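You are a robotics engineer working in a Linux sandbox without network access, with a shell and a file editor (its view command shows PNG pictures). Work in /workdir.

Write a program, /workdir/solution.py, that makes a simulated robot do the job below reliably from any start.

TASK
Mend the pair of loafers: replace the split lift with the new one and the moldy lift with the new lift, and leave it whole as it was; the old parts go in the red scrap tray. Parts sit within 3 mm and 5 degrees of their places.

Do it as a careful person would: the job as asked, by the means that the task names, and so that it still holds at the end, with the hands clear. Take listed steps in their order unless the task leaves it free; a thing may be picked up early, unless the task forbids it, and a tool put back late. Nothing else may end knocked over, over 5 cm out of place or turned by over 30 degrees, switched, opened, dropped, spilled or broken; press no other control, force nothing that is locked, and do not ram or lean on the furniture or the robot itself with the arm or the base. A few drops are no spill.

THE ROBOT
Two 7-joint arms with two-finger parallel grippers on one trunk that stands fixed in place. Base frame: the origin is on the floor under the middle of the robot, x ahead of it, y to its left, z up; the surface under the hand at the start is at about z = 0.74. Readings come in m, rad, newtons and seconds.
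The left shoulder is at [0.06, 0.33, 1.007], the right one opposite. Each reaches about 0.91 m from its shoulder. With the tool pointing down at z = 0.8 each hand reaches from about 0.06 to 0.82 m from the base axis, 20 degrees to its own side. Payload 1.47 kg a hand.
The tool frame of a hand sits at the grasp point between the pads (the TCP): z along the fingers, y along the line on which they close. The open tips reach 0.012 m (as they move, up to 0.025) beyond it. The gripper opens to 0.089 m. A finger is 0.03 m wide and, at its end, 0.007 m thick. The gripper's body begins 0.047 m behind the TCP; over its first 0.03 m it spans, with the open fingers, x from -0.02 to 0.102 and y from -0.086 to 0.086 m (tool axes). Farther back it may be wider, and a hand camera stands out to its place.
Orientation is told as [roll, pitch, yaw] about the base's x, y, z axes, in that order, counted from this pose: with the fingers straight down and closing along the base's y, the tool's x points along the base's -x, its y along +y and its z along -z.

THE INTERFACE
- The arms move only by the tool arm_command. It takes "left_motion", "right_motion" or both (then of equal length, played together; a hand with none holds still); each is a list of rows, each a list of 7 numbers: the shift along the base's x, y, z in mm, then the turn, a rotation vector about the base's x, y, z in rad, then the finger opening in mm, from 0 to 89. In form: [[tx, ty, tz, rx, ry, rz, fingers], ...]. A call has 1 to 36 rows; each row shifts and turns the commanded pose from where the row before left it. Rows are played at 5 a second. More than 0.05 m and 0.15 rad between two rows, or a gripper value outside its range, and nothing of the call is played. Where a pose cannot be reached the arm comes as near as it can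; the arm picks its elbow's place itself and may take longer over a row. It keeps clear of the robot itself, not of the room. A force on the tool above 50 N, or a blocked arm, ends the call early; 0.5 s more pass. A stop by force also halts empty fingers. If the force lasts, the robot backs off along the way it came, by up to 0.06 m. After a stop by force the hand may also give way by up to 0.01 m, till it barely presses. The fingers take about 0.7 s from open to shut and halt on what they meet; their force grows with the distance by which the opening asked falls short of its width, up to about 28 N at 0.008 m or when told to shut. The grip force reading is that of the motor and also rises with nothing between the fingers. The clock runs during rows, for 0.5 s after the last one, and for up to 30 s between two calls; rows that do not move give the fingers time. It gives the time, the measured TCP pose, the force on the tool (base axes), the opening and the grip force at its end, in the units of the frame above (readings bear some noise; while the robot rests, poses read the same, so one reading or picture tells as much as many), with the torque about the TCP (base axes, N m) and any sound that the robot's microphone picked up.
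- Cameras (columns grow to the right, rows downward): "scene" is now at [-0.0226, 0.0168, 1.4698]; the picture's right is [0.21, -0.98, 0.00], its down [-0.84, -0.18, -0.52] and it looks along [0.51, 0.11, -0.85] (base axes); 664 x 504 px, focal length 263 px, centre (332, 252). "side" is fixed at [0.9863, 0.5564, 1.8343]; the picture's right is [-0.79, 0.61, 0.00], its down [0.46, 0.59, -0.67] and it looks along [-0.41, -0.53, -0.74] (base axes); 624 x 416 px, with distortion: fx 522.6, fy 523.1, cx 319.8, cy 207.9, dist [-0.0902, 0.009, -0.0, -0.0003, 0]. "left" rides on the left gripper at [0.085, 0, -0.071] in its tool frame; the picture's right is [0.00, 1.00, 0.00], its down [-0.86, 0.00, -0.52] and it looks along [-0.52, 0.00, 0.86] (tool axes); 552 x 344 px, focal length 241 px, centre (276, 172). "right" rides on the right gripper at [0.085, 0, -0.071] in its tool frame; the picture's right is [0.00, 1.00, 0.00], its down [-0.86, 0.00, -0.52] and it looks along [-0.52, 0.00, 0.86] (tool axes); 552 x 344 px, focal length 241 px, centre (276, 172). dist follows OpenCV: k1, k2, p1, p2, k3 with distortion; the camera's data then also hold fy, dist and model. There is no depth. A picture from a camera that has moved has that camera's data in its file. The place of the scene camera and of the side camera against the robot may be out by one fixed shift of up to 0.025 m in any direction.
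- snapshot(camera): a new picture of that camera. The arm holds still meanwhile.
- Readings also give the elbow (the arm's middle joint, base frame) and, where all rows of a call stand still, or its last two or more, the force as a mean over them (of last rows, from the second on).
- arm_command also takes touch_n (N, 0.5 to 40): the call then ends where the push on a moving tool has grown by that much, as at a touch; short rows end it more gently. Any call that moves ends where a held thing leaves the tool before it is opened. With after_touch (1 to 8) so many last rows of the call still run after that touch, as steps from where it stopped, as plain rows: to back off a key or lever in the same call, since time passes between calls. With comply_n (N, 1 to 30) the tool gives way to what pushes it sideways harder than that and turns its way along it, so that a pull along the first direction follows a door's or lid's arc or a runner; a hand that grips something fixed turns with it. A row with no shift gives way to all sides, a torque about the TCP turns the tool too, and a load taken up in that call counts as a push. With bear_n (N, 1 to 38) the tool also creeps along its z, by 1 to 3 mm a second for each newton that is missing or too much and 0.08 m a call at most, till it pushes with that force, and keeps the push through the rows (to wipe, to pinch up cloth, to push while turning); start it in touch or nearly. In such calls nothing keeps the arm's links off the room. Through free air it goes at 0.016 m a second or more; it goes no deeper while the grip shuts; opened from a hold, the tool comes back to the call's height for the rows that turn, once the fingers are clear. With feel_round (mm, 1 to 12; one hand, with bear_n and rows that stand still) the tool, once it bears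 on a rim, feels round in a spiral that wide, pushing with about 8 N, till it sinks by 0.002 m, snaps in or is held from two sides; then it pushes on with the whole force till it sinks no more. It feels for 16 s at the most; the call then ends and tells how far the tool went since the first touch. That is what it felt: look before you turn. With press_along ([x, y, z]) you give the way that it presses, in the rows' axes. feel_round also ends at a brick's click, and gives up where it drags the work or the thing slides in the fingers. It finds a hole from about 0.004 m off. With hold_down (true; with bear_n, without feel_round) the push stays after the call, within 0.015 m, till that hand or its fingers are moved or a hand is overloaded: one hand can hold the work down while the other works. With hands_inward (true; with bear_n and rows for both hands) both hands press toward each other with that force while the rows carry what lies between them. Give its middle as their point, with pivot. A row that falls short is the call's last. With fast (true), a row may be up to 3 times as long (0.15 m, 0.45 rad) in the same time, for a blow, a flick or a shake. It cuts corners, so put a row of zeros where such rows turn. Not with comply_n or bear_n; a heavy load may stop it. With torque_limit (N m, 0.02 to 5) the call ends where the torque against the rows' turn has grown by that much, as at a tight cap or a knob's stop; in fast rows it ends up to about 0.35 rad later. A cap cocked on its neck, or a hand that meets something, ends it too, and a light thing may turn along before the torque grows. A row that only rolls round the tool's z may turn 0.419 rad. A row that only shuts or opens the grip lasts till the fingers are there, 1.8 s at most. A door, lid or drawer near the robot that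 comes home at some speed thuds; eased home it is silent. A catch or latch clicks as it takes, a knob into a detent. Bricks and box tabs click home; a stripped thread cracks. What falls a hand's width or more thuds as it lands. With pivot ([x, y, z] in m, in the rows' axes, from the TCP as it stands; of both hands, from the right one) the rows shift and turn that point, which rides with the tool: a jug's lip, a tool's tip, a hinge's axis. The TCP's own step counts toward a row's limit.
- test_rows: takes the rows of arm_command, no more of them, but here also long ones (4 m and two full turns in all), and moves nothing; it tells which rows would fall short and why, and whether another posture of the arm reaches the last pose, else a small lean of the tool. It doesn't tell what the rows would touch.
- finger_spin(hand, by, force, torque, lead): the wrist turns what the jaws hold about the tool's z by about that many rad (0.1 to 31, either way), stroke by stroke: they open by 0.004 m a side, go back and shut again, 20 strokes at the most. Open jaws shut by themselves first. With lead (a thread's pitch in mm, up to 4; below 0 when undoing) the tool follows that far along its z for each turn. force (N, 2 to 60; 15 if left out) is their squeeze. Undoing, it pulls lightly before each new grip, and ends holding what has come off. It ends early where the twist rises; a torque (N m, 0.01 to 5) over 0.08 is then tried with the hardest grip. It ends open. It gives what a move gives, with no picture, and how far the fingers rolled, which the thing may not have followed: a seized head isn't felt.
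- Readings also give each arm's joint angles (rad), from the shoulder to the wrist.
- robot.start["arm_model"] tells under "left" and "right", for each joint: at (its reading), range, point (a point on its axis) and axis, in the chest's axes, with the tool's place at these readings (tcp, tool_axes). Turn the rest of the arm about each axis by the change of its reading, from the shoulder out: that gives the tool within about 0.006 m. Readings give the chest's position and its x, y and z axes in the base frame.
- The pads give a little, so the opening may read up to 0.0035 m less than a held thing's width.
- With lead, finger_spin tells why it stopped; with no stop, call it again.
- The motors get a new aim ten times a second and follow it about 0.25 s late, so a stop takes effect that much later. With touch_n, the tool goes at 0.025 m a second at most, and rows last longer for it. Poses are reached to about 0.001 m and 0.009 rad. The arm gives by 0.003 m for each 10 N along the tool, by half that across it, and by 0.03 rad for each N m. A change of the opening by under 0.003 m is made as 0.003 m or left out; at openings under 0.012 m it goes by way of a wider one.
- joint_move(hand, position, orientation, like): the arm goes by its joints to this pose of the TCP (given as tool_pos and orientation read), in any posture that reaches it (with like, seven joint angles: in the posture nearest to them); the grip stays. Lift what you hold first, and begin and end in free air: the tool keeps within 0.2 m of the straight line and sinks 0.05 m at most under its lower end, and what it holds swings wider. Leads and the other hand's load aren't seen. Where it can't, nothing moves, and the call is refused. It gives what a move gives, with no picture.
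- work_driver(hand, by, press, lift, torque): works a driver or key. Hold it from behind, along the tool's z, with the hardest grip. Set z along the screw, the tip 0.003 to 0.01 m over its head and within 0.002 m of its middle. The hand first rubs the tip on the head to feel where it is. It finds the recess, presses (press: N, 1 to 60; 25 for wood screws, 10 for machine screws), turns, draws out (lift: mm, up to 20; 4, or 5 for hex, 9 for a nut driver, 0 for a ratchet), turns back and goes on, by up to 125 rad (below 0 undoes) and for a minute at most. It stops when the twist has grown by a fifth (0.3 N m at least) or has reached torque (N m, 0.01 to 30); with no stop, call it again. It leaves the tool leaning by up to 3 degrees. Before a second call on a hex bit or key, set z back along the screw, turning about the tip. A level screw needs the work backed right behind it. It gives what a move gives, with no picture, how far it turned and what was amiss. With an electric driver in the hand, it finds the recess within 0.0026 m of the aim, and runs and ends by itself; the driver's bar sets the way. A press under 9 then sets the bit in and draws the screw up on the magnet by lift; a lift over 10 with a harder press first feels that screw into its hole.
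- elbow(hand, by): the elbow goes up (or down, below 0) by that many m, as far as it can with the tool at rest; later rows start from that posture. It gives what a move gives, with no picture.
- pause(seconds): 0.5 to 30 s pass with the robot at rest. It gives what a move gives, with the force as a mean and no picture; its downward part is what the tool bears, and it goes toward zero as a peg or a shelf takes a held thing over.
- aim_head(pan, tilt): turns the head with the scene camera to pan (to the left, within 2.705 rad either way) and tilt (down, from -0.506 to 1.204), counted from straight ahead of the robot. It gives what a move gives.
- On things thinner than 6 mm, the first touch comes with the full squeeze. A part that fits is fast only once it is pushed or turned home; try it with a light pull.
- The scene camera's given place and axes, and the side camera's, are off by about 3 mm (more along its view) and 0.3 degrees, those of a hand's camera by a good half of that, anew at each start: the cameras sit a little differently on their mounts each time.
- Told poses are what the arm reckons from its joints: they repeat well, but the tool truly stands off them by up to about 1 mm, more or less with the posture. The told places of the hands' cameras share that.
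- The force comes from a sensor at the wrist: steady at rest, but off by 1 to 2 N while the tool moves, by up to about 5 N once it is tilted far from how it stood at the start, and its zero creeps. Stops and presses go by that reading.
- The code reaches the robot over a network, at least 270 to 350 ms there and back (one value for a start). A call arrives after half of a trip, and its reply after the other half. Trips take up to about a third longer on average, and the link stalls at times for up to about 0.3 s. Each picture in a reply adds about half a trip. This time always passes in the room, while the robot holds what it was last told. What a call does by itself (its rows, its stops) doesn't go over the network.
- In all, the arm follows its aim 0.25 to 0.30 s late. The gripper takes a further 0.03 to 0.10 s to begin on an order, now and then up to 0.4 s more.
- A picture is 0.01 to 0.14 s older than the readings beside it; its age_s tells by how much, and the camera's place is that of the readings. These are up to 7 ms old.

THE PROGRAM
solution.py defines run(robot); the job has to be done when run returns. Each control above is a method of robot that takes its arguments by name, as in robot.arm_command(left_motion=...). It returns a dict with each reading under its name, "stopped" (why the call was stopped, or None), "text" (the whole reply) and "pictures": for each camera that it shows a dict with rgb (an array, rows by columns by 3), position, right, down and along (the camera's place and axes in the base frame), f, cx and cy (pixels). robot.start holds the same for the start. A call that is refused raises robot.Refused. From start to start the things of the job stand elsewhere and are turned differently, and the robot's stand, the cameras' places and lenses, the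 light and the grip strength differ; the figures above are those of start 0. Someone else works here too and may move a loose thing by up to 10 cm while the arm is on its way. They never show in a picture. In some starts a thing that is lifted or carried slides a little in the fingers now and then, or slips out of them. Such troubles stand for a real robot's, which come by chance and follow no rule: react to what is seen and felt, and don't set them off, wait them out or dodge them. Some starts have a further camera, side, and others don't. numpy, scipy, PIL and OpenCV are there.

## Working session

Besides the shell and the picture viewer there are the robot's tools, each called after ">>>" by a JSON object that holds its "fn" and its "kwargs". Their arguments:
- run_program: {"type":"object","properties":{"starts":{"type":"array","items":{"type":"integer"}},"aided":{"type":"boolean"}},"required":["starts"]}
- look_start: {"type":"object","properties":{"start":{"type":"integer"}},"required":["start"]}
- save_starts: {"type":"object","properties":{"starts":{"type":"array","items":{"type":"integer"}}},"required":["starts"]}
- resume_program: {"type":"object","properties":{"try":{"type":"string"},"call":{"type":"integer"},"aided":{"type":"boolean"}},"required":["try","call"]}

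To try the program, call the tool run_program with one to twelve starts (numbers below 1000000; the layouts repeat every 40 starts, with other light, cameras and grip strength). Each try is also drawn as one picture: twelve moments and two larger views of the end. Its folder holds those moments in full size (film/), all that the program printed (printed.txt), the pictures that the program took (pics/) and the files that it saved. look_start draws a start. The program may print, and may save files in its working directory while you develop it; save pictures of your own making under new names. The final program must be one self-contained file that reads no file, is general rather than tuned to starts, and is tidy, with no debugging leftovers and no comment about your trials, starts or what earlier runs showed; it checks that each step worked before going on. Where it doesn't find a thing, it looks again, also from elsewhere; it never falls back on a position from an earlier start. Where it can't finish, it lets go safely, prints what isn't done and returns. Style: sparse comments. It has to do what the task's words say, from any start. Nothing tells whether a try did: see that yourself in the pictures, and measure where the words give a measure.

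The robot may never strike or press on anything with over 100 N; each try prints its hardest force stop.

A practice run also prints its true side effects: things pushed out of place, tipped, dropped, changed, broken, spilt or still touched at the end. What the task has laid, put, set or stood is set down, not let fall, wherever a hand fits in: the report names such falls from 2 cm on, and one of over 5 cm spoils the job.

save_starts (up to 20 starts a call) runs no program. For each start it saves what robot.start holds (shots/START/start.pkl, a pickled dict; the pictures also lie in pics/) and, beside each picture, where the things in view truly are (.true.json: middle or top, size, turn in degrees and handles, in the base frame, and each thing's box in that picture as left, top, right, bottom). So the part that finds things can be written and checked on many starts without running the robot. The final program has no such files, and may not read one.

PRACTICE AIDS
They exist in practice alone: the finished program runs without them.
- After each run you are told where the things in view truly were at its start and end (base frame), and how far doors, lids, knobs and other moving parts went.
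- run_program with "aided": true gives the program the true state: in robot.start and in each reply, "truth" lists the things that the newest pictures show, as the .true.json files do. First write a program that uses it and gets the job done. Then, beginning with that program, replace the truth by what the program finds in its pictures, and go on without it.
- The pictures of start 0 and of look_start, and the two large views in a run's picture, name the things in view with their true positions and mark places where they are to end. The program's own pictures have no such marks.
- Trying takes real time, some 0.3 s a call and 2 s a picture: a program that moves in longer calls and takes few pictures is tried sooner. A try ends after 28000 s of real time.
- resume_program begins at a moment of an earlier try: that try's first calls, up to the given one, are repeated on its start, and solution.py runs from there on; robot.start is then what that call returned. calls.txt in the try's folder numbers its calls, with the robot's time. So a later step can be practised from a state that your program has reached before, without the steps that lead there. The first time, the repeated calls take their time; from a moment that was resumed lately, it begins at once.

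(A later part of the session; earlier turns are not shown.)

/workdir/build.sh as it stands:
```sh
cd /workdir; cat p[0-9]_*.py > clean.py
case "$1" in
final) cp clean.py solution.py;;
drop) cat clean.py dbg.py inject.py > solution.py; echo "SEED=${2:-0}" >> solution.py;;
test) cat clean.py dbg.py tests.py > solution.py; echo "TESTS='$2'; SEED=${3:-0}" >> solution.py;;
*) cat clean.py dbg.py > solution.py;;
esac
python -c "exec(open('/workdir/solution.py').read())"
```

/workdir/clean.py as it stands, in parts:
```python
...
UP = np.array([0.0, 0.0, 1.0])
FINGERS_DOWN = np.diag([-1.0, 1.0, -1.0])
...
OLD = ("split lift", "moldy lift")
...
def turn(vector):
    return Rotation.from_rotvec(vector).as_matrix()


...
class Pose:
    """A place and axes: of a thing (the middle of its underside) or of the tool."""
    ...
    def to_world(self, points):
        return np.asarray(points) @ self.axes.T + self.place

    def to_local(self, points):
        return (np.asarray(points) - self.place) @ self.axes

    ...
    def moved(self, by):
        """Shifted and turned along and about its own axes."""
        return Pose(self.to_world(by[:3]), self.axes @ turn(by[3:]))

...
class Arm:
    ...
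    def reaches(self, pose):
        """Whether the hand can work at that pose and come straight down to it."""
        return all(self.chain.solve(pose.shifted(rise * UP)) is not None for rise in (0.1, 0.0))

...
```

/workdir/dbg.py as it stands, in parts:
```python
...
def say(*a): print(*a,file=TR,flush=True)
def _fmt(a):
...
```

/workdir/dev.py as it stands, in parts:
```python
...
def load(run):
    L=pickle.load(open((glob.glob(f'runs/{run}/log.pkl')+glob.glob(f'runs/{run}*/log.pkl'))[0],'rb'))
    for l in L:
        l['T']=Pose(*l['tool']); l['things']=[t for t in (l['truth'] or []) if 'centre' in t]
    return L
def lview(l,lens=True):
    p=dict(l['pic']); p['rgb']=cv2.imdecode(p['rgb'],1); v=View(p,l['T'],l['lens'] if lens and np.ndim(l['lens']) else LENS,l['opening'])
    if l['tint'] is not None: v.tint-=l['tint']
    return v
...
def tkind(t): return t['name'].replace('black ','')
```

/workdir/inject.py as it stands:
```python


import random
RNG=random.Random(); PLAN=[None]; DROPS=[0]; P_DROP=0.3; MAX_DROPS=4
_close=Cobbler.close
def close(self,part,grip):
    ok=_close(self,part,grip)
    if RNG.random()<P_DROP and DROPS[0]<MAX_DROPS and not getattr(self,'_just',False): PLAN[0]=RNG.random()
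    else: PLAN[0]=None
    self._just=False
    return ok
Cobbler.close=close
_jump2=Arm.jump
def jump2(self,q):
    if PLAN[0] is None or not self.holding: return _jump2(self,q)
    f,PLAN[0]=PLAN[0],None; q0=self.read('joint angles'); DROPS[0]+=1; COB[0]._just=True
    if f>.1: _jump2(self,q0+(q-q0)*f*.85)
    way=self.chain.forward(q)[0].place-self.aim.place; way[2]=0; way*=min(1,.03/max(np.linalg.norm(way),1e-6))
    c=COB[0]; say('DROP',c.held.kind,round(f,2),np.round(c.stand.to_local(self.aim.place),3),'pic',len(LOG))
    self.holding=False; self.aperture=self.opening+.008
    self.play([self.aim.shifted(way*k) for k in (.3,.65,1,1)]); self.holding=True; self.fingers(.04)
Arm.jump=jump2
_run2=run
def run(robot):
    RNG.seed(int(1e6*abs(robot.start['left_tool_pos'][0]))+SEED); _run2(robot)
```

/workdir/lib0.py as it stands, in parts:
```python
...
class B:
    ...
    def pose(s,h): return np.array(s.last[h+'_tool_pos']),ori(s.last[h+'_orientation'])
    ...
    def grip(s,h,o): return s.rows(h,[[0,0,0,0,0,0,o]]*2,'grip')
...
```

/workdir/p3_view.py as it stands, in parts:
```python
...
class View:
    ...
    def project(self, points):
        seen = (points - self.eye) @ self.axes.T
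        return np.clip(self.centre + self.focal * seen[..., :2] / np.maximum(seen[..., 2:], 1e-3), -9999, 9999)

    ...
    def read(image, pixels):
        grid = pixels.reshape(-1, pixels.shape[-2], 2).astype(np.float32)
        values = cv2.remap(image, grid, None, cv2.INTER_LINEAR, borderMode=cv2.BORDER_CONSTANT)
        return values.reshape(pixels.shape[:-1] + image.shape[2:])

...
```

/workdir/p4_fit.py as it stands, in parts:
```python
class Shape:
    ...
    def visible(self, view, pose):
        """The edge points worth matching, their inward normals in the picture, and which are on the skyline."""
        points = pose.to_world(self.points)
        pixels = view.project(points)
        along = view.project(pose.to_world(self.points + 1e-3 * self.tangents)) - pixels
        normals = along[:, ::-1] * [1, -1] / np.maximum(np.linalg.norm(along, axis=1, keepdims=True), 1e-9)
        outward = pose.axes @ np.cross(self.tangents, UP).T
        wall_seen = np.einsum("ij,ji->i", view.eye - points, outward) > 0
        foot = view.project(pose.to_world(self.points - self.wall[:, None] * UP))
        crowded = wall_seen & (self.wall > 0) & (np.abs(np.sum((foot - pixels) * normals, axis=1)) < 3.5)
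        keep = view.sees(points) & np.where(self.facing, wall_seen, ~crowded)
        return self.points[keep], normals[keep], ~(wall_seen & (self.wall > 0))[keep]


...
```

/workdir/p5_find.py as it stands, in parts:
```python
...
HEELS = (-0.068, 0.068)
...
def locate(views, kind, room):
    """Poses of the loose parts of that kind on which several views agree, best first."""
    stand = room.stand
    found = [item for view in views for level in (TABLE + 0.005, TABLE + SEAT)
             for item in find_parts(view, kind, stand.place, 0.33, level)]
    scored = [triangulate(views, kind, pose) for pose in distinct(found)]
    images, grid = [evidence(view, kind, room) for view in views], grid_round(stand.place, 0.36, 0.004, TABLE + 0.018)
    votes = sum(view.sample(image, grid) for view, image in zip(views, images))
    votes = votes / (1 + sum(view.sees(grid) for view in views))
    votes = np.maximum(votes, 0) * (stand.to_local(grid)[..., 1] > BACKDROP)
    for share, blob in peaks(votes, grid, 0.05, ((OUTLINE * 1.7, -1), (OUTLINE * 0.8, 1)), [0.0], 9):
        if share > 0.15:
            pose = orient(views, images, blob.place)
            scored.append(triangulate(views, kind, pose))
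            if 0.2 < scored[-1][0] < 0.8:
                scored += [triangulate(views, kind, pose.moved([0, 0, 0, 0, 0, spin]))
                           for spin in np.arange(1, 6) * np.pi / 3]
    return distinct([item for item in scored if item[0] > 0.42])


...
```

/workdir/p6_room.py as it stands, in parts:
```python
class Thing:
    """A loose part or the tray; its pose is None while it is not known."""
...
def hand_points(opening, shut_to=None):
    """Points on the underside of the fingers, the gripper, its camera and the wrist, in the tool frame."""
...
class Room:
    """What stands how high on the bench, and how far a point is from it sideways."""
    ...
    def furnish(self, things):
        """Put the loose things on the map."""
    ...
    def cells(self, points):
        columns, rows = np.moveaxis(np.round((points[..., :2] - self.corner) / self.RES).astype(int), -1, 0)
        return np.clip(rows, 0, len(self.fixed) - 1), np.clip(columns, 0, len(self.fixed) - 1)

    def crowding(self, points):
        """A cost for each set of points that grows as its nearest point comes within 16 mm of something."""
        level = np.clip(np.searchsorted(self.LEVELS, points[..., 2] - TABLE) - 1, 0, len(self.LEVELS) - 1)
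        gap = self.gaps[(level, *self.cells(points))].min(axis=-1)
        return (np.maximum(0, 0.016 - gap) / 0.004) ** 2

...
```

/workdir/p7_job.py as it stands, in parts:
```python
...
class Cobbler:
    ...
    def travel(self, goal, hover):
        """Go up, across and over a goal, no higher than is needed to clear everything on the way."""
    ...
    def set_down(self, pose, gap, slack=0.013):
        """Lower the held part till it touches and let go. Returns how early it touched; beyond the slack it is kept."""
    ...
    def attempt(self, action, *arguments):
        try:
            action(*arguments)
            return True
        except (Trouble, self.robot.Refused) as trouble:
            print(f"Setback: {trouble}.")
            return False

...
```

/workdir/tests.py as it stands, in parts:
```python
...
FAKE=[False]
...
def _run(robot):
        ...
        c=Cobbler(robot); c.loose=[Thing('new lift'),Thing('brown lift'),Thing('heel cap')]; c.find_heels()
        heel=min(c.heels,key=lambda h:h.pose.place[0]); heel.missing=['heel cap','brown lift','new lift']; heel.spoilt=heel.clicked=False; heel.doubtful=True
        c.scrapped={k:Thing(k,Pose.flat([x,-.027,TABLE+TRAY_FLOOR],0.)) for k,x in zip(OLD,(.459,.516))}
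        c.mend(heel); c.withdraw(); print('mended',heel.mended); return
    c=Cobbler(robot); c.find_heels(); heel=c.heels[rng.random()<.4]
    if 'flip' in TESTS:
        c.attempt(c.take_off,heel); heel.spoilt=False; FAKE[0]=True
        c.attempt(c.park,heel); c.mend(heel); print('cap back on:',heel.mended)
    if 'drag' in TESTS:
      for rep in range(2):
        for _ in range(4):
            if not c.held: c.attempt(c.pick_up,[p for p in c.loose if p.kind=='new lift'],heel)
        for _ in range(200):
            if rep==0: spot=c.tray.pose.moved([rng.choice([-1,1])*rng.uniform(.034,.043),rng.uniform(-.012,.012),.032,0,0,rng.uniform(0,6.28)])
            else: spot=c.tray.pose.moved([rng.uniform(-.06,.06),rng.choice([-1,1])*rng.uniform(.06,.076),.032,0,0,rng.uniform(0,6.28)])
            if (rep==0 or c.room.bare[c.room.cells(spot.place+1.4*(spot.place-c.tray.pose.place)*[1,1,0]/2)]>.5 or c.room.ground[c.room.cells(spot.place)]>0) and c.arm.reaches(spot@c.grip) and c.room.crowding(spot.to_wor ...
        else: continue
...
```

View /tmp/o754.png

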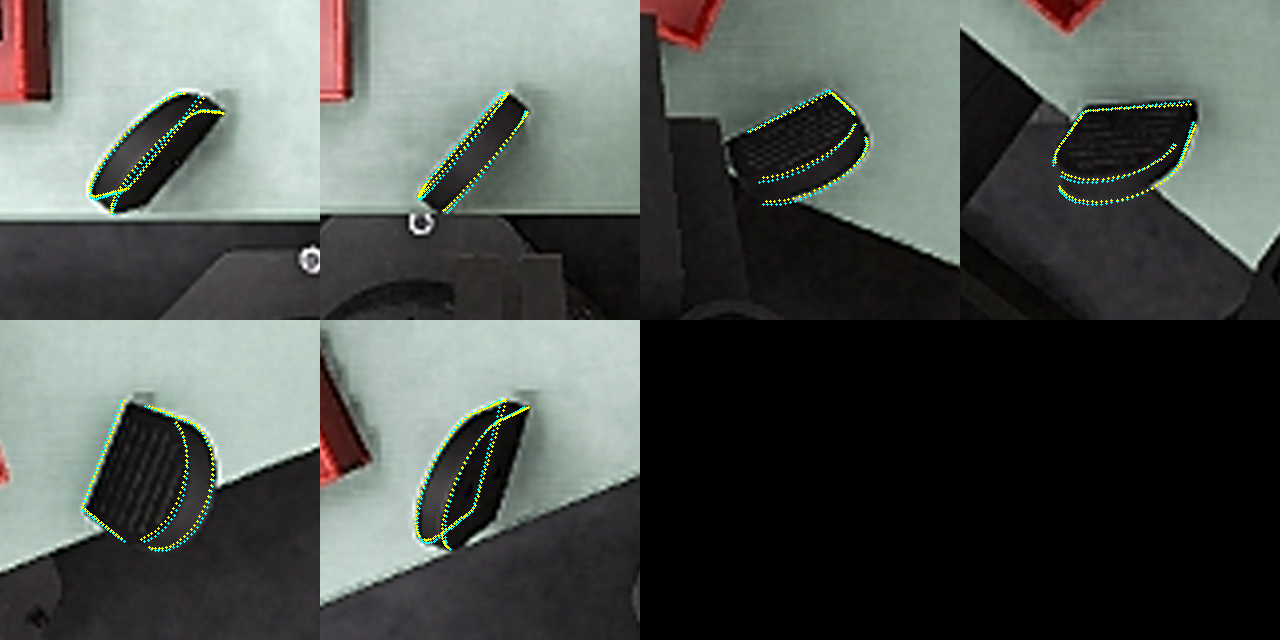

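```bash
cd /workdir && cat ori.py falls.py | head -90; ls -d runs/0{18,19,20,21,22,23,25,26,27,28,30}_* | tr '\n' ' '; nproc
```

```text
from dev import *
def skin(height):
    face=np.array([p for p in mesh(np.arange(-0.022,0.023,0.0073),np.arange(-0.0245,0.026,0.007)).reshape(-1,3) if p[1]<0.002 or np.hypot(p[0],p[1]-0.002)<0.025])
    rim,tangents=loop(OUTLINE,0.0,0.007)[:2]
    points=np.r_[face+height/2*UP,face-height/2*UP,rim]
    areas=np.r_[np.tile(UP,(len(face),1))*2.6e-3/len(face),np.tile(-UP,(len(face),1))*2.6e-3/len(face),np.cross(tangents,UP)*0.007*height]
    return points,areas/2.6e-3
def evidence(view,kind,stand):
    image=2*view.shows(kind)-view.clear
    weight=np.ones_like(image)
    if kind=='heel cap':
        view.paint(weight,stand.to_world(prism(PLATE*1.02,0.0,PLATE_TOP)),0.0)
        view.paint(weight,stand.to_world(prism(LABEL,PLATE_TOP)),1.0)
        image=np.minimum(image,weight)
    for shoe in (SHOE,SHOE*[-1,1]): view.paint(image,stand.to_world(prism(shoe,0.03,0.125)),0.0)
    return cv2.GaussianBlur(image,(0,0),1.0)
def orient(views,kind,centre,stand):
    rng=np.random.default_rng(0)
    points,areas=skin(thickness(kind))
    views=[v for v in views if v.sees(centre[None])[0]]
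    images=[evidence(v,kind,stand) for v in views]
    places,spins=centre+rng.normal(0,0.005,(4000,3)),Rotation.random(4000,random_state=0).as_matrix()
    for spread in 0.75**np.arange(9):
        world=points@spins.transpose(0,2,1)+places[:,None]
        score=-200*np.maximum(0,TABLE-0.004-world[...,2].min(axis=1))
        for view,image in zip(views,images):
            sight=view.eye-places; sight/=np.linalg.norm(sight,axis=1,keepdims=True)
            score+=np.sum(view.sample(image,world)*np.maximum(0,np.einsum('mi,mij->mj',sight,spins)@areas.T),axis=1)/len(views)
        order=np.argsort(-score); best=Pose(places[order[0]],spins[order[0]]); top=score[order[0]]
        keep=order[:150].repeat(8)
        places=places[keep]+rng.normal(0,0.004*spread,(len(keep),3)); spins=turn(rng.normal(0,0.25*spread,(len(keep),3)))@spins[keep]
    if best.axes[2,2]<0: best=best.moved([0,0,0,0,np.pi,0])
    return top,best.moved([0,0,-thickness(kind)/2,0,0,0])
if __name__=='__main__':
    C=pickle.load(open('awk.pkl','rb')); ims=[]
    for n,(run,g,t,ls) in enumerate(C):
        for l in ls: l['T']=Pose(*l['tool'])
        views=[lview(l) for l in ls]; stand=Pose(*ls[0]['stand']); kind=tkind(t); c=np.array(t['centre'])
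        t0=time.time(); s,p=orient(views,kind,c+np.random.default_rng(n).normal(0,.005,3),stand); dt=time.time()-t0
        q,p2=triangulate(views,kind,p)
        f=lambda p:f"{np.round(1000*(p.to_world([0,0,.005])-c)).astype(int)} {np.degrees(np.arccos(p.axes[2,2])):.0f}"
        print(n,run,kind,'tilt',min(t['tilt'],180-t['tilt']),'|',f(p),round(s,2),'| tri',f(p2),round(q,2),round(dt,1))
        v=min([v for v in views if v.sees(c[None])[0]],key=lambda v:np.linalg.norm(v.eye-c))
        ims.append(overlay(v,[(shape_of(kind),p)],c,half=30,k=3))
    cv2.imwrite('v/a.png',np.vstack([np.hstack(ims[k:k+7]) for k in (0,7,14)])[...,::-1])
from dev import *
import re
R=[]
for f in sorted(glob.glob('runs/0*_start*/trace.txt')):
    run=f.split('/')[1]
    if int(run[:3])<15 or run[:3] in('019','020','022'): continue
    ls=open(f).read().splitlines()
    ks=[k for k,s in enumerate(ls) if 'the held thing left' in s or (s.startswith('DROP'))]
    if not ks: continue
    L=load(run); S=Pose(*L[3]['stand']); T=[l['tray'] for l in L if l['tray']]
    for k in ks:
        real=not ls[k].startswith('DROP')
        if real and any(x.startswith('DROP') for x in ls[max(0,k-4):k]): continue
        src=ls[k] if real else next((x for x in ls[k+1:k+4] if '>>' in x and 'P(' in x),None)
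        m=src and re.search(r'P\(([-\d.]+),([-\d.]+),([-\d.]+);',src)
        if not m: continue
        at=S.to_local([float(m.group(j)) for j in (1,2,3)])
        i=int(next(re.search(r'pic ?(\d+)',x) for x in ls[k:] if re.search(r'pic ?(\d+)',x)).group(1))
        kind=L[min(i+1,len(L)-1)]['held'] or L[i]['held']
        if not kind: continue
        before={tuple(np.round(t['centre'],2)) for l in L[:i] for t in l['things']}
        new=[t for l in L[i:i+9] for t in l['things'] if tkind(t)==kind[0] and tuple(np.round(t['centre'],2)) not in before]
        t=new[-1] if new else None
        R.append((run,real,kind[0],at,t and S.to_local(t['centre']),t and t.get('tilt',0)))
pickle.dump(R,open('falls.pkl','wb'))
im=np.full((620,900,3),255,np.uint8); P=lambda p:(int(420+1300*p[0]),int(240+1300*p[1]))
for poly in (PLATE,*SHOES,TRAY+[-.11,.158]): cv2.polylines(im,[np.array([P(p) for p in poly])],True,(150,150,150),1)
for run,real,kind,at,to,tilt in R:
    col=(0,0,255) if to is None or to[2]<-.1 else (0,140,255) if 8<tilt<172 else (0,150,0)
    cv2.circle(im,P(at),int(max(2,at[2]*35)),col,-1 if real else 1)
    if to is not None: cv2.line(im,P(at),P(to),col,1)
cv2.imwrite('v/a.png',im); print(len(R),sum(r[1] for r in R))
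for lo,hi in ((0,.09),(.09,.14),(.14,.19),(.19,.4)):
    d=[np.linalg.norm((r[4]-r[3])[:2]) if r[4] is not None else 1 for r in R if lo<=r[3][2]<hi]; print(lo,hi,len(d),np.round(1000*np.percentile(d,[25,50,75,90])) if d else '')
runs/018_start10 runs/018_start11 runs/018_start19 runs/018_start2 runs/018_start20 runs/018_start21 runs/018_start23 runs/018_start24 runs/018_start25 runs/018_start26 runs/018_start6 runs/018_start8 runs/019_start0 runs/019_start10 runs/019_start23 runs/020_start13 runs/020_start17 runs/020_start23 runs/020_start4 runs/021_start1 runs/021_start10 runs/021_start11 runs/021_start14 runs/021_start19 runs/021_start23 runs/021_start24 runs/021_start26 runs/021_start27 runs/021_start5 runs/021_start6 runs/021_start8 runs/022_start0 runs/022_start1 runs/022_start11 runs/022_start14 runs/022_start2 runs/022_start3 runs/022_start6 runs/022_start7 runs/023_start12 runs/023_start15 runs/023_start18 runs/023_start20 runs/023_start22 runs/023_start3 runs/023_start4 runs/023_start9 runs/025_start41 runs/025_start44 runs/025_start46 runs/025_start49 runs/025_start52 runs/025_start58 runs/025_start63 runs/025_start67 runs/026_start44 runs/026_start49 runs/026_start52 runs/026_start63 runs/027_start101 runs/028_start120 runs/028_start123 runs/028_start124 runs/028_start126 runs/028_start128 runs/028_start130 runs/028_start131 runs/028_start134 runs/028_start135 runs/028_start139 runs/030_start101 runs/030_start82 runs/030_start85 runs/030_start87 2
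```

```bash
cd /workdir && python - <<'E'
def sub(f,a,b):
    s=open(f).read(); assert s.count(a)==1,(f,a,s.count(a)); open(f,'w').write(s.replace(a,b))
sub('p4_fit.py','''        points = pose.to_world(self.points)
        pixels = view.project(points)
        along''','''        if pose.to_local(view.eye)[2] < 0:
            over = Pose(self.points[:, 2].max() * UP, FINGERS_DOWN)
            points, normals, skyline = self.visible(view, pose @ over)
            return over.to_world(points), normals, skyline
        points = pose.to_world(self.points)
        pixels = view.project(points)
        along''')
sub('p4_fit.py','Pose(self.points[:, 2].max() * UP, FINGERS_DOWN)','Pose(self.points[:, 2].max() * UP, turn([0.0, np.pi, 0.0]))')
sub('p5_find.py','for spin in np.arange(1, 6) * np.pi / 3]','for spin in np.arange(1, 8) * np.pi / 4]')
E
python r754c.py | grep -v '^[1-5] '
cat > mkloc.py <<'E'
from dev import *
C=[]; seen=set()
for f in sorted(glob.glob('runs/0*_start*/log.pkl')):
    run=f.split('/')[1]
    if run[:3] not in('018','019','020','021','022','023','025','026','030'): continue
    L=load(run); i=8
    while i+7<=len(L):
        g=L[i:i+7]
        if all(l['tag']=='view_from' and l['tint'] is not None and l['tray'] for l in g) and L[i-1]['tag']!='view_from':
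            T={(tkind(t),tuple(t['centre'])):t for l in g[2:] for t in l['things']}
            for (k,c),t in T.items():
                tilt=min(t.get('tilt',0),180-t.get('tilt',0)); key=(run,k,tuple(np.round(c,2)))
                if k in('heel cap','new lift','brown lift',*OLD) and .73<c[2]<.83 and key not in seen and (tilt>8 or k=='heel cap' and (c[2]>.747 or t.get('tilt',0)>90)):
                    seen.add(key); C.append((run,i,k,t,[{a:b for a,b in l.items() if a not in('T','things','truth')} for l in g]))
            i+=7
        else: i+=1
pickle.dump(C,open('loc.pkl','wb')); print(len(C),sum(c[2]=='heel cap' for c in C))
E
python mkloc.py
cat > loc.py <<'E'
from dev import *
if sys.argv[1]=='old':
    for f in sorted(glob.glob('bak/032/p[0-9]_*.py')): exec(compile(open(f).read(),f,'exec'),sys.modules['dev'].__dict__); exec(compile(open(f).read(),f,'exec'))
cv2.setNumThreads(1)
for n,(run,i,k,t,g) in enumerate(pickle.load(open('loc.pkl','rb'))):
    for l in g: l['T']=Pose(*l['tool'])
    V=[lview(l) for l in g]; S=Pose(*g[0]['stand']); room=Room(S,V,[Thing('tray',Pose(*g[0]['tray']))]); c=np.array(t['centre']); tilt=min(t.get('tilt',0),180-t.get('tilt',0))
    t0=time.time(); P=locate(V,k,S if sys.argv[1]=='old' else room); P=[p for p in P if not(p.place[2]>.82 and min(np.hypot(*(S.to_local(p.place)[:2]-[x,0])) for x in HEELS)<.03)]
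    d=[np.linalg.norm(p.to_world(.005*UP)-c) for p in P]; j=int(np.argmin(d)) if d else None
    print(n,run,k,np.round(1000*S.to_local(c)).astype(int),'tilt',tilt,'|',f'err {1000*d[j]:.0f} dtilt {np.degrees(P[j].tilt)-tilt:.0f} rank {j}/{len(P)}' if d and d[j]<.03 else f'MISS ({len(P)})',f'{time.time()-t0:.0f}s',flush=True)
E
(OMP_NUM_THREADS=1 python loc.py old > /tmp/loc_old.txt 2>&1 &) ; OMP_NUM_THREADS=1 timeout 500 python loc.py new > /tmp/loc_new.txt 2>&1; paste -d'|' /tmp/loc_old.txt <(cut -d'|' -f2 /tmp/loc_new.txt)
```

```text
[ 0.55696621 -0.14145828  0.74      ] -0.00539147527472504
locate [(array([ 0.3568, -0.077 ,  0.7657]), np.float64(1.57), np.float64(1.0)), (array([ 0.6293, -0.1383,  0.862 ]), np.float64(0.23), np.float64(-0.16))] 4.877384662628174
  blob 0.37 [ 0.357 -0.073  0.758]
orient [ 0.355  -0.0768  0.7643] [[-0.77, -0.06, 0.64], [0.64, -0.08, 0.76], [0.0, 1.0, 0.1]] 0.8266973526497904 [ 0.3561 -0.0758  0.7643] [[-0.75, -0.01, 0.66], [0.66, -0.0, 0.75], [-0.01, 1.0, 0.01]]
locate [(array([ 0.3561, -0.0768,  0.767 ]), np.float64(1.57), np.float64(1.0)), (array([ 0.6258, -0.1404,  0.8621]), np.float64(0.04), np.float64(-0.04))] 13.108553647994995
  blob 0.42 [ 0.357 -0.073  0.758]
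orient [ 0.3556 -0.0765  0.7673] [[-0.77, -0.02, 0.63], [0.63, -0.02, 0.77], [-0.0, 1.0, 0.03]] 0.8808095249140867 [ 0.3561 -0.0769  0.767 ] [[-0.75, -0.0, 0.66], [0.66, 0.01, 0.75], [-0.01, 1.0, -0.0]]
66 40
0 018_start10 heel cap [-128   35   12] tilt 16 | err 3 dtilt -0 rank 0/1 11s| err 3 dtilt -0 rank 0/1 6s
1 018_start11 new lift [46 91 13] tilt 18 | err 2 dtilt -3 rank 1/2 10s| err 2 dtilt -3 rank 1/2 10s
2 018_start19 moldy lift [-126   33   11] tilt 14 | err 4 dtilt 2 rank 0/1 6s| err 4 dtilt 2 rank 0/1 7s
3 018_start2 split lift [ 18 113  10] tilt 11 | err 5 dtilt -1 rank 0/1 8s| err 5 dtilt -1 rank 0/1 9s
4 018_start21 heel cap [-194   99   18] tilt 32 | err 1 dtilt 3 rank 0/1 10s| err 3 dtilt -6 rank 0/1 6s
5 018_start24 heel cap [-50  40  38] tilt 57 | MISS (0) 12s| MISS (0) 6s
6 018_start24 heel cap [-42  51  17] tilt 0 | err 1 dtilt 7 rank 0/1 14s| err 1 dtilt 7 rank 0/1 10s
7 018_start26 heel cap [-146  -18    5] tilt 0 | err 3 dtilt 2 rank 0/1 12s| err 3 dtilt 2 rank 0/1 6s
8 018_start8 heel cap [ 63 100  11] tilt 14 | err 1 dtilt -2 rank 0/1 13s| err 1 dtilt -2 rank 0/1 7s
9 018_start8 heel cap [ 60 195   5] tilt 0 | err 2 dtilt 0 rank 0/1 12s| err 2 dtilt 0 rank 0/1 7s
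10 018_start8 heel cap [161   4   5] tilt 0 | err 1 dtilt 3 rank 0/1 12s| err 1 dtilt 3 rank 0/1 7s
11 018_start8 heel cap [42 88 14] tilt 17 | err 1 dtilt 1 rank 0/1 11s| err 1 dtilt 1 rank 0/1 6s
12 018_start8 heel cap [ 36 207   5] tilt 0 | err 3 dtilt 0 rank 0/1 11s| err 3 dtilt 0 rank 0/1 6s
13 021_start1 heel cap [255  41  19] tilt 35 | err 2 dtilt -0 rank 0/1 12s| err 2 dtilt -0 rank 0/2 10s
14 021_start1 heel cap [-167  -13    5] tilt 0 | err 1 dtilt 1 rank 0/1 11s| err 1 dtilt 1 rank 0/1 6s
15 021_start10 brown lift [ 44 172  10] tilt 13 | err 2 dtilt 2 rank 0/1 5s| err 2 dtilt 2 rank 0/1 5s
16 021_start10 split lift [-79  86  14] tilt 20 | err 5 dtilt -9 rank 1/2 12s| err 5 dtilt -9 rank 1/2 13s
17 021_start10 heel cap [114 138   5] tilt 0 | err 2 dtilt 2 rank 0/1 11s| err 2 dtilt 2 rank 0/1 6s
18 021_start11 heel cap [225 100   5] tilt 0 | err 4 dtilt 1 rank 0/1 13s| err 4 dtilt 1 rank 0/1 8s
19 021_start11 heel cap [215  93   5] tilt 0 | err 3 dtilt 2 rank 0/1 12s| err 3 dtilt 2 rank 0/1 7s
20 021_start11 heel cap [177 102   5] tilt 0 | err 3 dtilt 1 rank 0/1 13s| err 3 dtilt 1 rank 0/1 7s
21 021_start11 heel cap [127  90  12] tilt 17 | err 4 dtilt -6 rank 0/1 13s| err 4 dtilt -6 rank 0/1 7s
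22 021_start14 brown lift [-35  90  13] tilt 19 | err 1 dtilt 1 rank 0/1 5s| err 1 dtilt 1 rank 0/1 5s
23 021_start14 split lift [ 21 135  18] tilt 22 | err 3 dtilt 0 rank 1/2 18s| err 3 dtilt 0 rank 1/2 20s
24 021_start19 new lift [ 39 102  11] tilt 14 | err 5 dtilt 0 rank 0/1 7s| err 5 dtilt 0 rank 0/1 8s
25 021_start23 heel cap [211  45  14] tilt 0 | err 2 dtilt 4 rank 0/1 12s| err 2 dtilt 4 rank 0/1 6s
26 021_start23 heel cap [246 133  26] tilt 90 | err 7 dtilt -2 rank 0/1 14s| err 5 dtilt -2 rank 0/1 9s
27 021_start24 heel cap [ 14 194  28] tilt 90 | err 1 dtilt -1 rank 0/1 12s| err 1 dtilt -0 rank 0/1 7s
28 021_start26 heel cap [ 61 196   5] tilt 0 | err 1 dtilt 2 rank 0/1 12s| err 1 dtilt 2 rank 0/1 7s
29 021_start27 heel cap [158   8   5] tilt 0 | err 2 dtilt 2 rank 0/1 12s| err 2 dtilt 2 rank 0/1 7s
30 021_start27 heel cap [67 84 15] tilt 24 | err 2 dtilt -1 rank 0/1 12s| err 2 dtilt -1 rank 0/1 7s
31 021_start6 heel cap [251 159  20] tilt 38 | err 1 dtilt 0 rank 0/1 13s| err 1 dtilt 0 rank 0/1 7s
32 022_start0 new lift [-107   88   14] tilt 20 | err 3 dtilt -1 rank 1/2 10s| err 3 dtilt -1 rank 1/2 10s
33 022_start1 new lift [-112  172   19] tilt 22 | err 2 dtilt 1 rank 0/2 14s| err 2 dtilt 1 rank 0/2 15s
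34 022_start11 heel cap [-195  191   23] tilt 50 | err 3 dtilt 1 rank 0/1 12s| err 2 dtilt 1 rank 0/1 7s
35 022_start11 heel cap [-209  194   17] tilt 30 | err 15 dtilt 2 rank 0/1 13s| err 2 dtilt -1 rank 0/1 6s
36 022_start11 heel cap [-208  195   17] tilt 30 | err 4 dtilt -23 rank 0/1 13s| err 3 dtilt -1 rank 0/1 10s
37 022_start11 heel cap [-174   99   18] tilt 35 | err 2 dtilt 2 rank 0/1 13s| err 2 dtilt 2 rank 0/1 7s
38 022_start14 new lift [116 200  26] tilt 90 | err 2 dtilt -0 rank 1/2 13s| err 2 dtilt -1 rank 1/2 12s
39 022_start14 new lift [-101  137   16] tilt 26 | err 1 dtilt -1 rank 0/2 10s| err 1 dtilt -1 rank 0/2 9s
40 022_start2 new lift [-75 141  19] tilt 22 | err 2 dtilt -5 rank 1/2 9s| err 2 dtilt -5 rank 1/2 10s
41 022_start2 new lift [-76  86  14] tilt 20 | err 3 dtilt -2 rank 1/2 12s| err 3 dtilt -2 rank 1/2 14s
| err 3 dtilt -0 rank 0/1 13s
| err 1 dtilt 0 rank 0/1 7s
| err 1 dtilt -1 rank 0/1 7s
| err 2 dtilt -1 rank 0/1 9s
| err 2 dtilt -0 rank 0/1 8s
| err 1 dtilt 1 rank 0/1 6s
| err 2 dtilt 9 rank 0/1 9s
| err 4 dtilt -2 rank 0/2 11s
| err 2 dtilt -1 rank 0/1 15s
| err 1 dtilt 3 rank 0/1 6s
| err 2 dtilt 1 rank 0/1 4s
| err 1 dtilt 1 rank 1/2 10s
| err 2 dtilt -0 rank 0/1 8s
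| err 3 dtilt 1 rank 0/1 5s
| err 2 dtilt -2 rank 0/1 6s
| err 1 dtilt 1 rank 0/1 6s
```

```bash
cd /workdir && sleep 200; paste -d'|' /tmp/loc_old.txt <(cut -d'|' -f2 /tmp/loc_new.txt) | tail -24; python - <<'E'
s=open('tests.py').read()
s=s.replace("    if 'drag' in TESTS:","""    if 'stand' in TESTS:
        heel=min(c.heels,key=lambda h:h.pose.place[0]); c.attempt(c.take_off,heel); heel.spoilt=False; FAKE[0]=True; cap=c.held; c.furnish()
        for _ in range(3000):
            spot=c.stand.moved([rng.uniform(-.22,-.16),rng.uniform(-.02,.09),0,0,0,rng.uniform(-1,1)])
            if c.room.elbow_room[c.room.cells(spot.place)]>.03 and c.arm.reaches(spot@c.grip) and c.room.crowding(spot.to_world(c.grip.to_world(hand_points(.07))))<3:
                c.travel(spot@c.grip,.08); c.set_down(spot,.012); cap.pose=spot; c.loose.append(cap); c.held=None; break
        c.ready=False; forgot=0
        for _ in range(40):
            c.attempt(c.step,heel)
            if heel.mended: break
            if not forgot and not c.held and cap.pose and cap.on_edge: say('FORGET',_fmt(cap)); cap.pose=None; forgot=1
        print('cap back on:',heel.mended,'forgot',forgot)
    if 'drag' in TESTS:""",1)
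open('tests.py','w').write(s)
E
sh build.sh test stand 0
```

```text
42 022_start3 new lift [-87  92  26] tilt 90 | err 3 dtilt -0 rank 0/1 11s| err 3 dtilt -0 rank 0/1 13s
43 022_start3 new lift [ 42 133  16] tilt 26 | err 1 dtilt 0 rank 0/1 7s| err 1 dtilt 0 rank 0/1 7s
44 022_start6 heel cap [-31 183  28] tilt 43 | err 1 dtilt -1 rank 0/1 11s| err 1 dtilt -1 rank 0/1 7s
45 022_start6 heel cap [ 50 225  21] tilt 28 | MISS (0) 10s| err 2 dtilt -1 rank 0/1 9s
46 022_start7 new lift [-144   87   17] tilt 27 | err 2 dtilt -0 rank 0/1 8s| err 2 dtilt -0 rank 0/1 8s
47 023_start15 heel cap [139  62   5] tilt 0 | err 1 dtilt 1 rank 0/1 10s| err 1 dtilt 1 rank 0/1 6s
48 023_start18 heel cap [-64  61  17] tilt 0 | err 2 dtilt 1 rank 0/1 13s| err 2 dtilt 9 rank 0/1 9s
49 023_start20 heel cap [60 43 37] tilt 62 | MISS (1) 11s| err 4 dtilt -2 rank 0/2 11s
50 023_start22 split lift [ 59 118  10] tilt 11 | err 2 dtilt -1 rank 0/1 13s| err 2 dtilt -1 rank 0/1 15s
51 023_start22 heel cap [-30 176  18] tilt 0 | err 1 dtilt 3 rank 0/1 11s| err 1 dtilt 3 rank 0/1 6s
52 023_start3 brown lift [-175  119   11] tilt 13 | err 2 dtilt 1 rank 0/1 4s| err 2 dtilt 1 rank 0/1 4s
53 023_start9 heel cap [289  76  26] tilt 73 | MISS (1) 12s| err 1 dtilt 1 rank 1/2 10s
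54 023_start9 moldy lift [-67  83  14] tilt 20 | err 2 dtilt -0 rank 0/1 7s| err 2 dtilt -0 rank 0/1 8s
55 025_start41 brown lift [ 52 134  12] tilt 13 | err 3 dtilt 1 rank 0/1 5s| err 3 dtilt 1 rank 0/1 5s
56 025_start44 heel cap [-120   48   14] tilt 20 | err 2 dtilt -2 rank 0/1 11s| err 2 dtilt -2 rank 0/1 6s
57 025_start46 heel cap [149  -8   5] tilt 0 | err 1 dtilt 1 rank 0/1 11s| err 1 dtilt 1 rank 0/1 6s
58 025_start46 heel cap [158  -8   5] tilt 0 | err 0 dtilt 0 rank 0/1 11s|
59 025_start52 moldy lift [ 34 133  14] tilt 12 | err 3 dtilt -1 rank 0/1 6s|
60 025_start58 heel cap [252  -2  18] tilt 31 | err 3 dtilt 4 rank 0/1 11s|
61 025_start63 new lift [15 93 12] tilt 18 | err 3 dtilt 1 rank 2/3 9s|
62 025_start63 heel cap [-63 116   5] tilt 0 | err 3 dtilt 2 rank 0/1 11s|
63 025_start63 moldy lift [-141   63   18] tilt 23 | err 6 dtilt -1 rank 0/1 5s|
64 025_start67 moldy lift [-213   49   10] tilt 16 | err 5 dtilt -0 rank 0/1 4s|
65 025_start67 moldy lift [-120  164   14] tilt 11 | err 4 dtilt 1 rank 0/1 4s|
```

>>> {"fn": "run_program", "kwargs": {"starts": [754,41,46,51,63], "aided": true}}

```text
start 754: the program ran to its end; ended at 321 s after 169 calls; force stops 0; side effects: none; picture: runs/034_start754/film.png
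truly, at the start (base frame, m): new lift middle [0.768, -0.163, 0.744], turned -4.0 degrees; brown lift middle [0.628, -0.138, 0.851], turned -180.0 degrees; new lift middle [0.685, -0.025, 0.744], turned -14.0 degrees; brown lift middle [0.492, -0.138, 0.851], turned -180.0 degrees; black heel cap middle [0.628, -0.138, 0.861], turned -180.0 degrees; black heel cap middle [0.492, -0.138, 0.861], turned -180.0 degrees; split lift middle [0.628, -0.138, 0.842], turned -180.0 degrees; moldy lift middle [0.492, -0.138, 0.842], turned -180.0 degrees; red scrap tray top [0.45, 0.02, 0.744], turned -180.0 degrees; leaflet middle [0.585, -0.462, 0.873], turned 178.0 degrees; red scrap tray middle [0.45, 0.02, 0.752], turned -180.0 degrees
truly, at the end (base frame, m): new lift middle [0.768, -0.163, 0.744], turned -4.0 degrees; brown lift middle [0.628, -0.138, 0.851], turned -180.0 degrees; new lift middle [0.685, -0.025, 0.744], turned -14.0 degrees; brown lift middle [0.492, -0.138, 0.851], turned -180.0 degrees; black heel cap middle [0.628, -0.138, 0.861], turned -180.0 degrees; black heel cap middle [0.492, -0.138, 0.861], turned 179.0 degrees; split lift middle [0.628, -0.138, 0.842], turned -180.0 degrees; moldy lift middle [0.492, -0.138, 0.842], turned -180.0 degrees; red scrap tray top [0.45, 0.02, 0.744], turned -180.0 degrees; red scrap tray middle [0.45, 0.02, 0.752], turned -180.0 degrees; leaflet middle [0.585, -0.462, 0.873], turned 178.0 degrees; sign mast middle [0.865, -0.2, 0.834], turned 0.0 degrees; medium post middle [0.845, -0.125, 0.778], turned -180.0 degrees
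cap back on: True forgot 1

start 41: the program ran to its end; ended at 319 s after 168 calls; force stops 0; side effects: none; picture: runs/034_start41/film.png
truly, at the start (base frame, m): new lift middle [0.653, -0.001, 0.744], turned 41.0 degrees; brown lift middle [0.578, -0.188, 0.851], turned -180.0 degrees; new lift middle [0.541, -0.081, 0.744], turned 28.0 degrees; brown lift middle [0.442, -0.188, 0.851], turned -180.0 degrees; black heel cap middle [0.578, -0.188, 0.861], turned -180.0 degrees; black heel cap middle [0.442, -0.188, 0.861], turned -180.0 degrees; split lift middle [0.578, -0.188, 0.842], turned -180.0 degrees; moldy lift middle [0.442, -0.188, 0.842], turned -180.0 degrees; red scrap tray top [0.4, -0.03, 0.744], turned -180.0 degrees; red scrap tray middle [0.4, -0.03, 0.752], turned -180.0 degrees; leaflet middle [0.547, -0.475, 0.873], turned -174.0 degrees; pink baby loafer middle [0.786, -0.045, 0.765], turned -176.0 degrees
truly, at the end (base frame, m): new lift middle [0.653, -0.001, 0.744], turned 41.0 degrees; brown lift middle [0.578, -0.188, 0.851], turned -180.0 degrees; new lift middle [0.541, -0.081, 0.744], turned 28.0 degrees; brown lift middle [0.442, -0.188, 0.851], turned 180.0 degrees; black heel cap middle [0.578, -0.188, 0.861], turned -180.0 degrees; black heel cap middle [0.442, -0.188, 0.861], turned -179.0 degrees; split lift middle [0.578, -0.188, 0.842], turned -180.0 degrees; moldy lift middle [0.442, -0.188, 0.842], turned 180.0 degrees; red scrap tray top [0.401, -0.029, 0.744], turned 179.0 degrees; red scrap tray middle [0.401, -0.029, 0.752], turned 179.0 degrees; leaflet middle [0.547, -0.475, 0.873], turned -174.0 degrees; sign mast middle [0.815, -0.25, 0.834], turned 0.0 degrees; medium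 post middle [0.795, -0.175, 0.778], turned -180.0 degrees
cap back on: True forgot 1

start 46: the program ran to its end; ended at 318 s after 168 calls; force stops 0; side effects: none; picture: runs/034_start46/film.png
truly, at the start (base frame, m): new lift middle [0.639, 0.074, 0.744], turned 145.0 degrees; brown lift middle [0.528, -0.088, 0.851], turned -180.0 degrees; new lift middle [0.482, 0.063, 0.744], turned -153.0 degrees; brown lift middle [0.392, -0.088, 0.851], turned -180.0 degrees; black heel cap middle [0.528, -0.088, 0.861], turned -180.0 degrees; black heel cap middle [0.392, -0.088, 0.861], turned -180.0 degrees; split lift middle [0.528, -0.088, 0.842], turned -180.0 degrees; moldy lift middle [0.392, -0.088, 0.842], turned -180.0 degrees; red scrap tray top [0.35, 0.07, 0.744], turned -180.0 degrees; red scrap tray middle [0.35, 0.07, 0.752], turned -180.0 degrees; leaflet middle [0.529, -0.386, 0.873], turned -175.0 degrees; pink baby loafer middle [0.736, 0.055, 0.765], turned -176.0 degrees
truly, at the end (base frame, m): new lift middle [0.639, 0.074, 0.744], turned 145.0 degrees; brown lift middle [0.528, -0.088, 0.851], turned -180.0 degrees; new lift middle [0.482, 0.063, 0.744], turned -153.0 degrees; brown lift middle [0.392, -0.088, 0.851], turned -180.0 degrees; black heel cap middle [0.528, -0.088, 0.861], turned -180.0 degrees; black heel cap middle [0.392, -0.088, 0.861], turned 179.0 degrees; split lift middle [0.528, -0.088, 0.842], turned -180.0 degrees; moldy lift middle [0.392, -0.088, 0.842], turned -180.0 degrees; red scrap tray top [0.35, 0.07, 0.744], turned -180.0 degrees; red scrap tray middle [0.35, 0.07, 0.752], turned -180.0 degrees; leaflet middle [0.529, -0.386, 0.873], turned -175.0 degrees; sign mast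 middle [0.765, -0.15, 0.834], turned 0.0 degrees; medium post middle [0.745, -0.075, 0.778], turned -180.0 degrees
cap back on: True forgot 1

start 51: the program ran to its end; ended at 311 s after 163 calls; force stops 0; side effects: none; picture: runs/034_start51/film.png
truly, at the start (base frame, m): new lift middle [0.639, 0.114, 0.744], turned 136.0 degrees; brown lift middle [0.528, -0.038, 0.851], turned 180.0 degrees; new lift middle [0.487, 0.104, 0.744], turned 80.0 degrees; brown lift middle [0.392, -0.038, 0.851], turned 180.0 degrees; black heel cap middle [0.528, -0.038, 0.861], turned 180.0 degrees; black heel cap middle [0.392, -0.038, 0.861], turned 180.0 degrees; split lift middle [0.528, -0.038, 0.842], turned 180.0 degrees; moldy lift middle [0.392, -0.038, 0.842], turned 180.0 degrees; red scrap tray top [0.35, 0.12, 0.744], turned -180.0 degrees; leaflet middle [0.526, -0.355, 0.873], turned -176.0 degrees; red scrap tray middle [0.35, 0.12, 0.752], turned -180.0 degrees
truly, at the end (base frame, m): new lift middle [0.639, 0.114, 0.744], turned 136.0 degrees; brown lift middle [0.528, -0.038, 0.851], turned 180.0 degrees; new lift middle [0.487, 0.104, 0.744], turned 80.0 degrees; brown lift middle [0.392, -0.038, 0.851], turned 180.0 degrees; black heel cap middle [0.528, -0.038, 0.861], turned 180.0 degrees; black heel cap middle [0.392, -0.038, 0.861], turned -180.0 degrees; split lift middle [0.528, -0.038, 0.842], turned 180.0 degrees; moldy lift middle [0.392, -0.038, 0.842], turned 180.0 degrees; red scrap tray top [0.35, 0.12, 0.744], turned -180.0 degrees; red scrap tray middle [0.35, 0.12, 0.752], turned -180.0 degrees; leaflet middle [0.526, -0.355, 0.873], turned -176.0 degrees; sign mast middle [0.765, -0.1, 0.834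], turned 0.0 degrees; medium post middle [0.745, -0.025, 0.778], turned -180.0 degrees
cap back on: True forgot 1

start 63: the program ran to its end; ended at 393 s after 204 calls; force stops 0; side effects: none; picture: runs/034_start63/film.png
truly, at the start (base frame, m): new lift middle [0.693, 0.166, 0.744], turned -66.0 degrees; brown lift middle [0.648, 0.028, 0.851], turned -135.0 degrees; new lift middle [0.541, 0.089, 0.744], turned 106.0 degrees; brown lift middle [0.552, -0.068, 0.851], turned -135.0 degrees; black heel cap middle [0.648, 0.028, 0.861], turned -135.0 degrees; black heel cap middle [0.552, -0.068, 0.861], turned -135.0 degrees; split lift middle [0.648, 0.028, 0.842], turned -135.0 degrees; moldy lift middle [0.552, -0.068, 0.842], turned -135.0 degrees; red scrap tray top [0.477, -0.119, 0.744], turned -44.0 degrees; red scrap tray middle [0.477, -0.119, 0.752], turned -44.0 degrees; pink baby loafer middle [0.694, 0.276, 0.765], turned -131.0 degrees
truly, at the end (base frame, m): new lift middle [0.693, 0.166, 0.744], turned -66.0 degrees; brown lift middle [0.648, 0.028, 0.851], turned -135.0 degrees; new lift middle [0.541, 0.089, 0.744], turned 106.0 degrees; brown lift middle [0.552, -0.068, 0.851], turned -135.0 degrees; black heel cap middle [0.648, 0.028, 0.861], turned -135.0 degrees; black heel cap middle [0.552, -0.068, 0.861], turned -135.0 degrees; split lift middle [0.648, 0.028, 0.842], turned -135.0 degrees; moldy lift middle [0.552, -0.068, 0.842], turned -135.0 degrees; red scrap tray top [0.477, -0.119, 0.744], turned -44.0 degrees; red scrap tray middle [0.477, -0.119, 0.752], turned -44.0 degrees; leaflet middle [0.834, -0.176, 0.873], turned -134.0 degrees; sign mast middle [0.859, 0.152, 0.834], turned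 45.0 degrees; medium post middle [0.792, 0.191, 0.778], turned -135.0 degrees
cap back on: True forgot 1
```

```bash
cd /workdir && python ev.py 034_start754 | head -40; python ev.py 034_start63 | head -40; sed -i 's/^for n,(run,i,k,t,g) in enumerate(pickle.load(open(.loc.pkl.,.rb.))):/for n,(run,i,k,t,g) in list(enumerate(pickle.load(open("loc.pkl","rb"))))[int((sys.argv+[0])[2]):]:/' loc.py && python loc.py new 58
```

```text
find_heels()  [t29 pic7]
   >> 70.4 pop None [-67,3,161] 0.0518 [ 0.1  0.3 -0.7]
take_off()  [t70 pic9]
set_down([-182,44,0],0.0120) -> 0.0016  [t86 pic9]
pick_up((heel cap@[-182,44,0]),)  [t105 pic12]
park()  [t120 pic13]
pick_up((heel cap@[-181,58,0]),)  [t145 pic16]
   >> jump failed Refused it found no way there; nothing moved
   >> jump 0.0 dq 3.49 err 0.0006 None None [-182,62,113]
park()  [t164 pic17]
FORGET heel cap@[-185,70,28]
      * heel cap [-189   66   28] tilt 90
pick_up((heel cap@[-185,71,25]),)  [t212 pic27]
park()  [t230 pic28]
pick_up((heel cap@[-186,55,26]),)  [t252 pic31]
park()  [t267 pic32]
pick_up((heel cap@[-180,71,0]),)  [t293 pic35]
put_on()  [t306 pic37]
   >> 317.8 snap None [-67,4,149] 0.0 [-4.7  4.8 20.7]
press()  [t319 pic37]
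find_heels()  [t28 pic7]
   >> jump 27.0 dq 0.02 err 0.0032 None None [137,118,742]
   >> 73.9 pop None [-68,-2,161] 0.0519 [ 0.3 -0.7 -0.1]
take_off()  [t74 pic10]
park()  [t90 pic11]
pick_up((heel cap@[-68,130,0]),)  [t107 pic14]
park()  [t119 pic15]
pick_up((heel cap@[-68,135,0]),)  [t142 pic18]
park()  [t157 pic19]
FORGET heel cap@[-115,170,28]
      * heel cap [-113  175   28] tilt 90
      * heel cap [-122  143    5] tilt 180
 drag(heel cap@[-123,142,0],.) -> True  [t231 pic33]
pick_up((heel cap@[-123,142,0]),)  [t231 pic33]
pick_up((heel cap@[-121,144,0]),)  [t256 pic36]
park()  [t269 pic37]
pick_up((heel cap@[-110,154,0]),)  [t294 pic40]
park()  [t309 pic41]
pick_up((heel cap@[-97,154,31]),)  [t328 pic44]
park()  [t344 pic45]
pick_up((heel cap@[-110,145,0]),)  [t365 pic48]
put_on()  [t378 pic50]
   >> 389.9 snap None [-68,1,150] 0.0 [-5.4 -3.  23.5]
press()  [t391 pic50]
58 025_start46 heel cap [158  -8   5] tilt 0 | err 0 dtilt 0 rank 0/1 7s
59 025_start52 moldy lift [ 34 133  14] tilt 12 | err 3 dtilt -1 rank 0/1 7s
60 025_start58 heel cap [252  -2  18] tilt 31 | err 3 dtilt 4 rank 0/1 6s
61 025_start63 new lift [15 93 12] tilt 18 | err 3 dtilt 1 rank 2/3 10s
62 025_start63 heel cap [-63 116   5] tilt 0 | err 3 dtilt 2 rank 0/1 7s
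63 025_start63 moldy lift [-141   63   18] tilt 23 | err 6 dtilt -1 rank 0/1 6s
64 025_start67 moldy lift [-213   49   10] tilt 16 | err 5 dtilt -0 rank 0/1 4s
65 025_start67 moldy lift [-120  164   14] tilt 11 | err 4 dtilt 1 rank 0/1 4s
```

```bash
cd /workdir && sh build.sh final && cmp solution.py clean.py && diff bak/032/solution.py solution.py; awk 'length>120' solution.py; python -m pyflakes solution.py 2>&1 | head; grep -n "open(\|pickle\|truth" solution.py
```

```text
380a381,386
>     def ground(self):
>         """Where each pixel's ray meets the level of the bench top."""
>         rows, columns = self.clear.shape
>         rays = mesh(np.arange(columns) - self.centre[0], np.arange(rows) - self.centre[1], self.focal) @ self.axes
>         return self.eye + rays * (TABLE - self.eye[2]) / np.minimum(rays[..., 2:], -1.0)
> 
421a428,431
>         if pose.to_local(view.eye)[2] < 0:
>             over = Pose(self.points[:, 2].max() * UP, turn([0.0, np.pi, 0.0]))
>             points, normals, skyline = self.visible(view, pose @ over)
>             return over.to_world(points), normals, skyline
699c709
< def evidence(view, kind, stand):
---
> def evidence(view, kind, room):
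701,702c711,713
<     image, most = 2 * view.shows(kind) - view.clear, np.ones_like(view.clear)
<     if kind == "heel cap":
---
>     image, most, stand = 2 * view.shows(kind) - view.clear, np.ones_like(view.clear), room.stand
>     if kind == "heel cap":  # the stand's plate and the floor are as dark as a cap
>         most = room.extent[room.cells(view.ground())]
730c741
< def locate(views, kind, stand):
---
> def locate(views, kind, room):
731a743
>     stand = room.stand
735c747
<     images, grid = [evidence(view, kind, stand) for view in views], grid_round(stand.place, 0.36, 0.004, TABLE + 0.018)
---
>     images, grid = [evidence(view, kind, room) for view in views], grid_round(stand.place, 0.36, 0.004, TABLE + 0.018)
745c757
<                            for spin in np.arange(1, 6) * np.pi / 3]
---
>                            for spin in np.arange(1, 8) * np.pi / 4]
857c869,872
<         self.stand = stand
---
>         self.stand, self.extent = stand, np.zeros_like(self.bare)
>         patches = cv2.findNonZero(cv2.morphologyEx(self.bare, cv2.MORPH_OPEN, np.ones((15, 15))))
>         if patches is not None:
>             cv2.fillConvexPoly(self.extent, cv2.convexHull(patches), 1.0)
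1104c1119
<             poses = filter(None, map(self.room.settle, filter(self.unclaimed, locate(views, part.kind, self.stand))))
---
>             poses = filter(None, map(self.room.settle, filter(self.unclaimed, locate(views, part.kind, self.room))))
1150c1165
<             for grip in [direct] if part.on_edge else [direct, *self.GRIPS]:
---
>             for grip in [direct, self.COUNTER_SLANT] if part.on_edge else [direct, *self.GRIPS]:
1196a1212,1213
>         if grip is self.COUNTER_SLANT:
>             part.pose, grip = part.pose @ OTHER_FACE, self.SLANT
1329a1347,1348
>             if then and self.straddles_tray((spot @ lie).to_world(then[1].points)):
>                 continue
python3.13: No module named pyflakes
```

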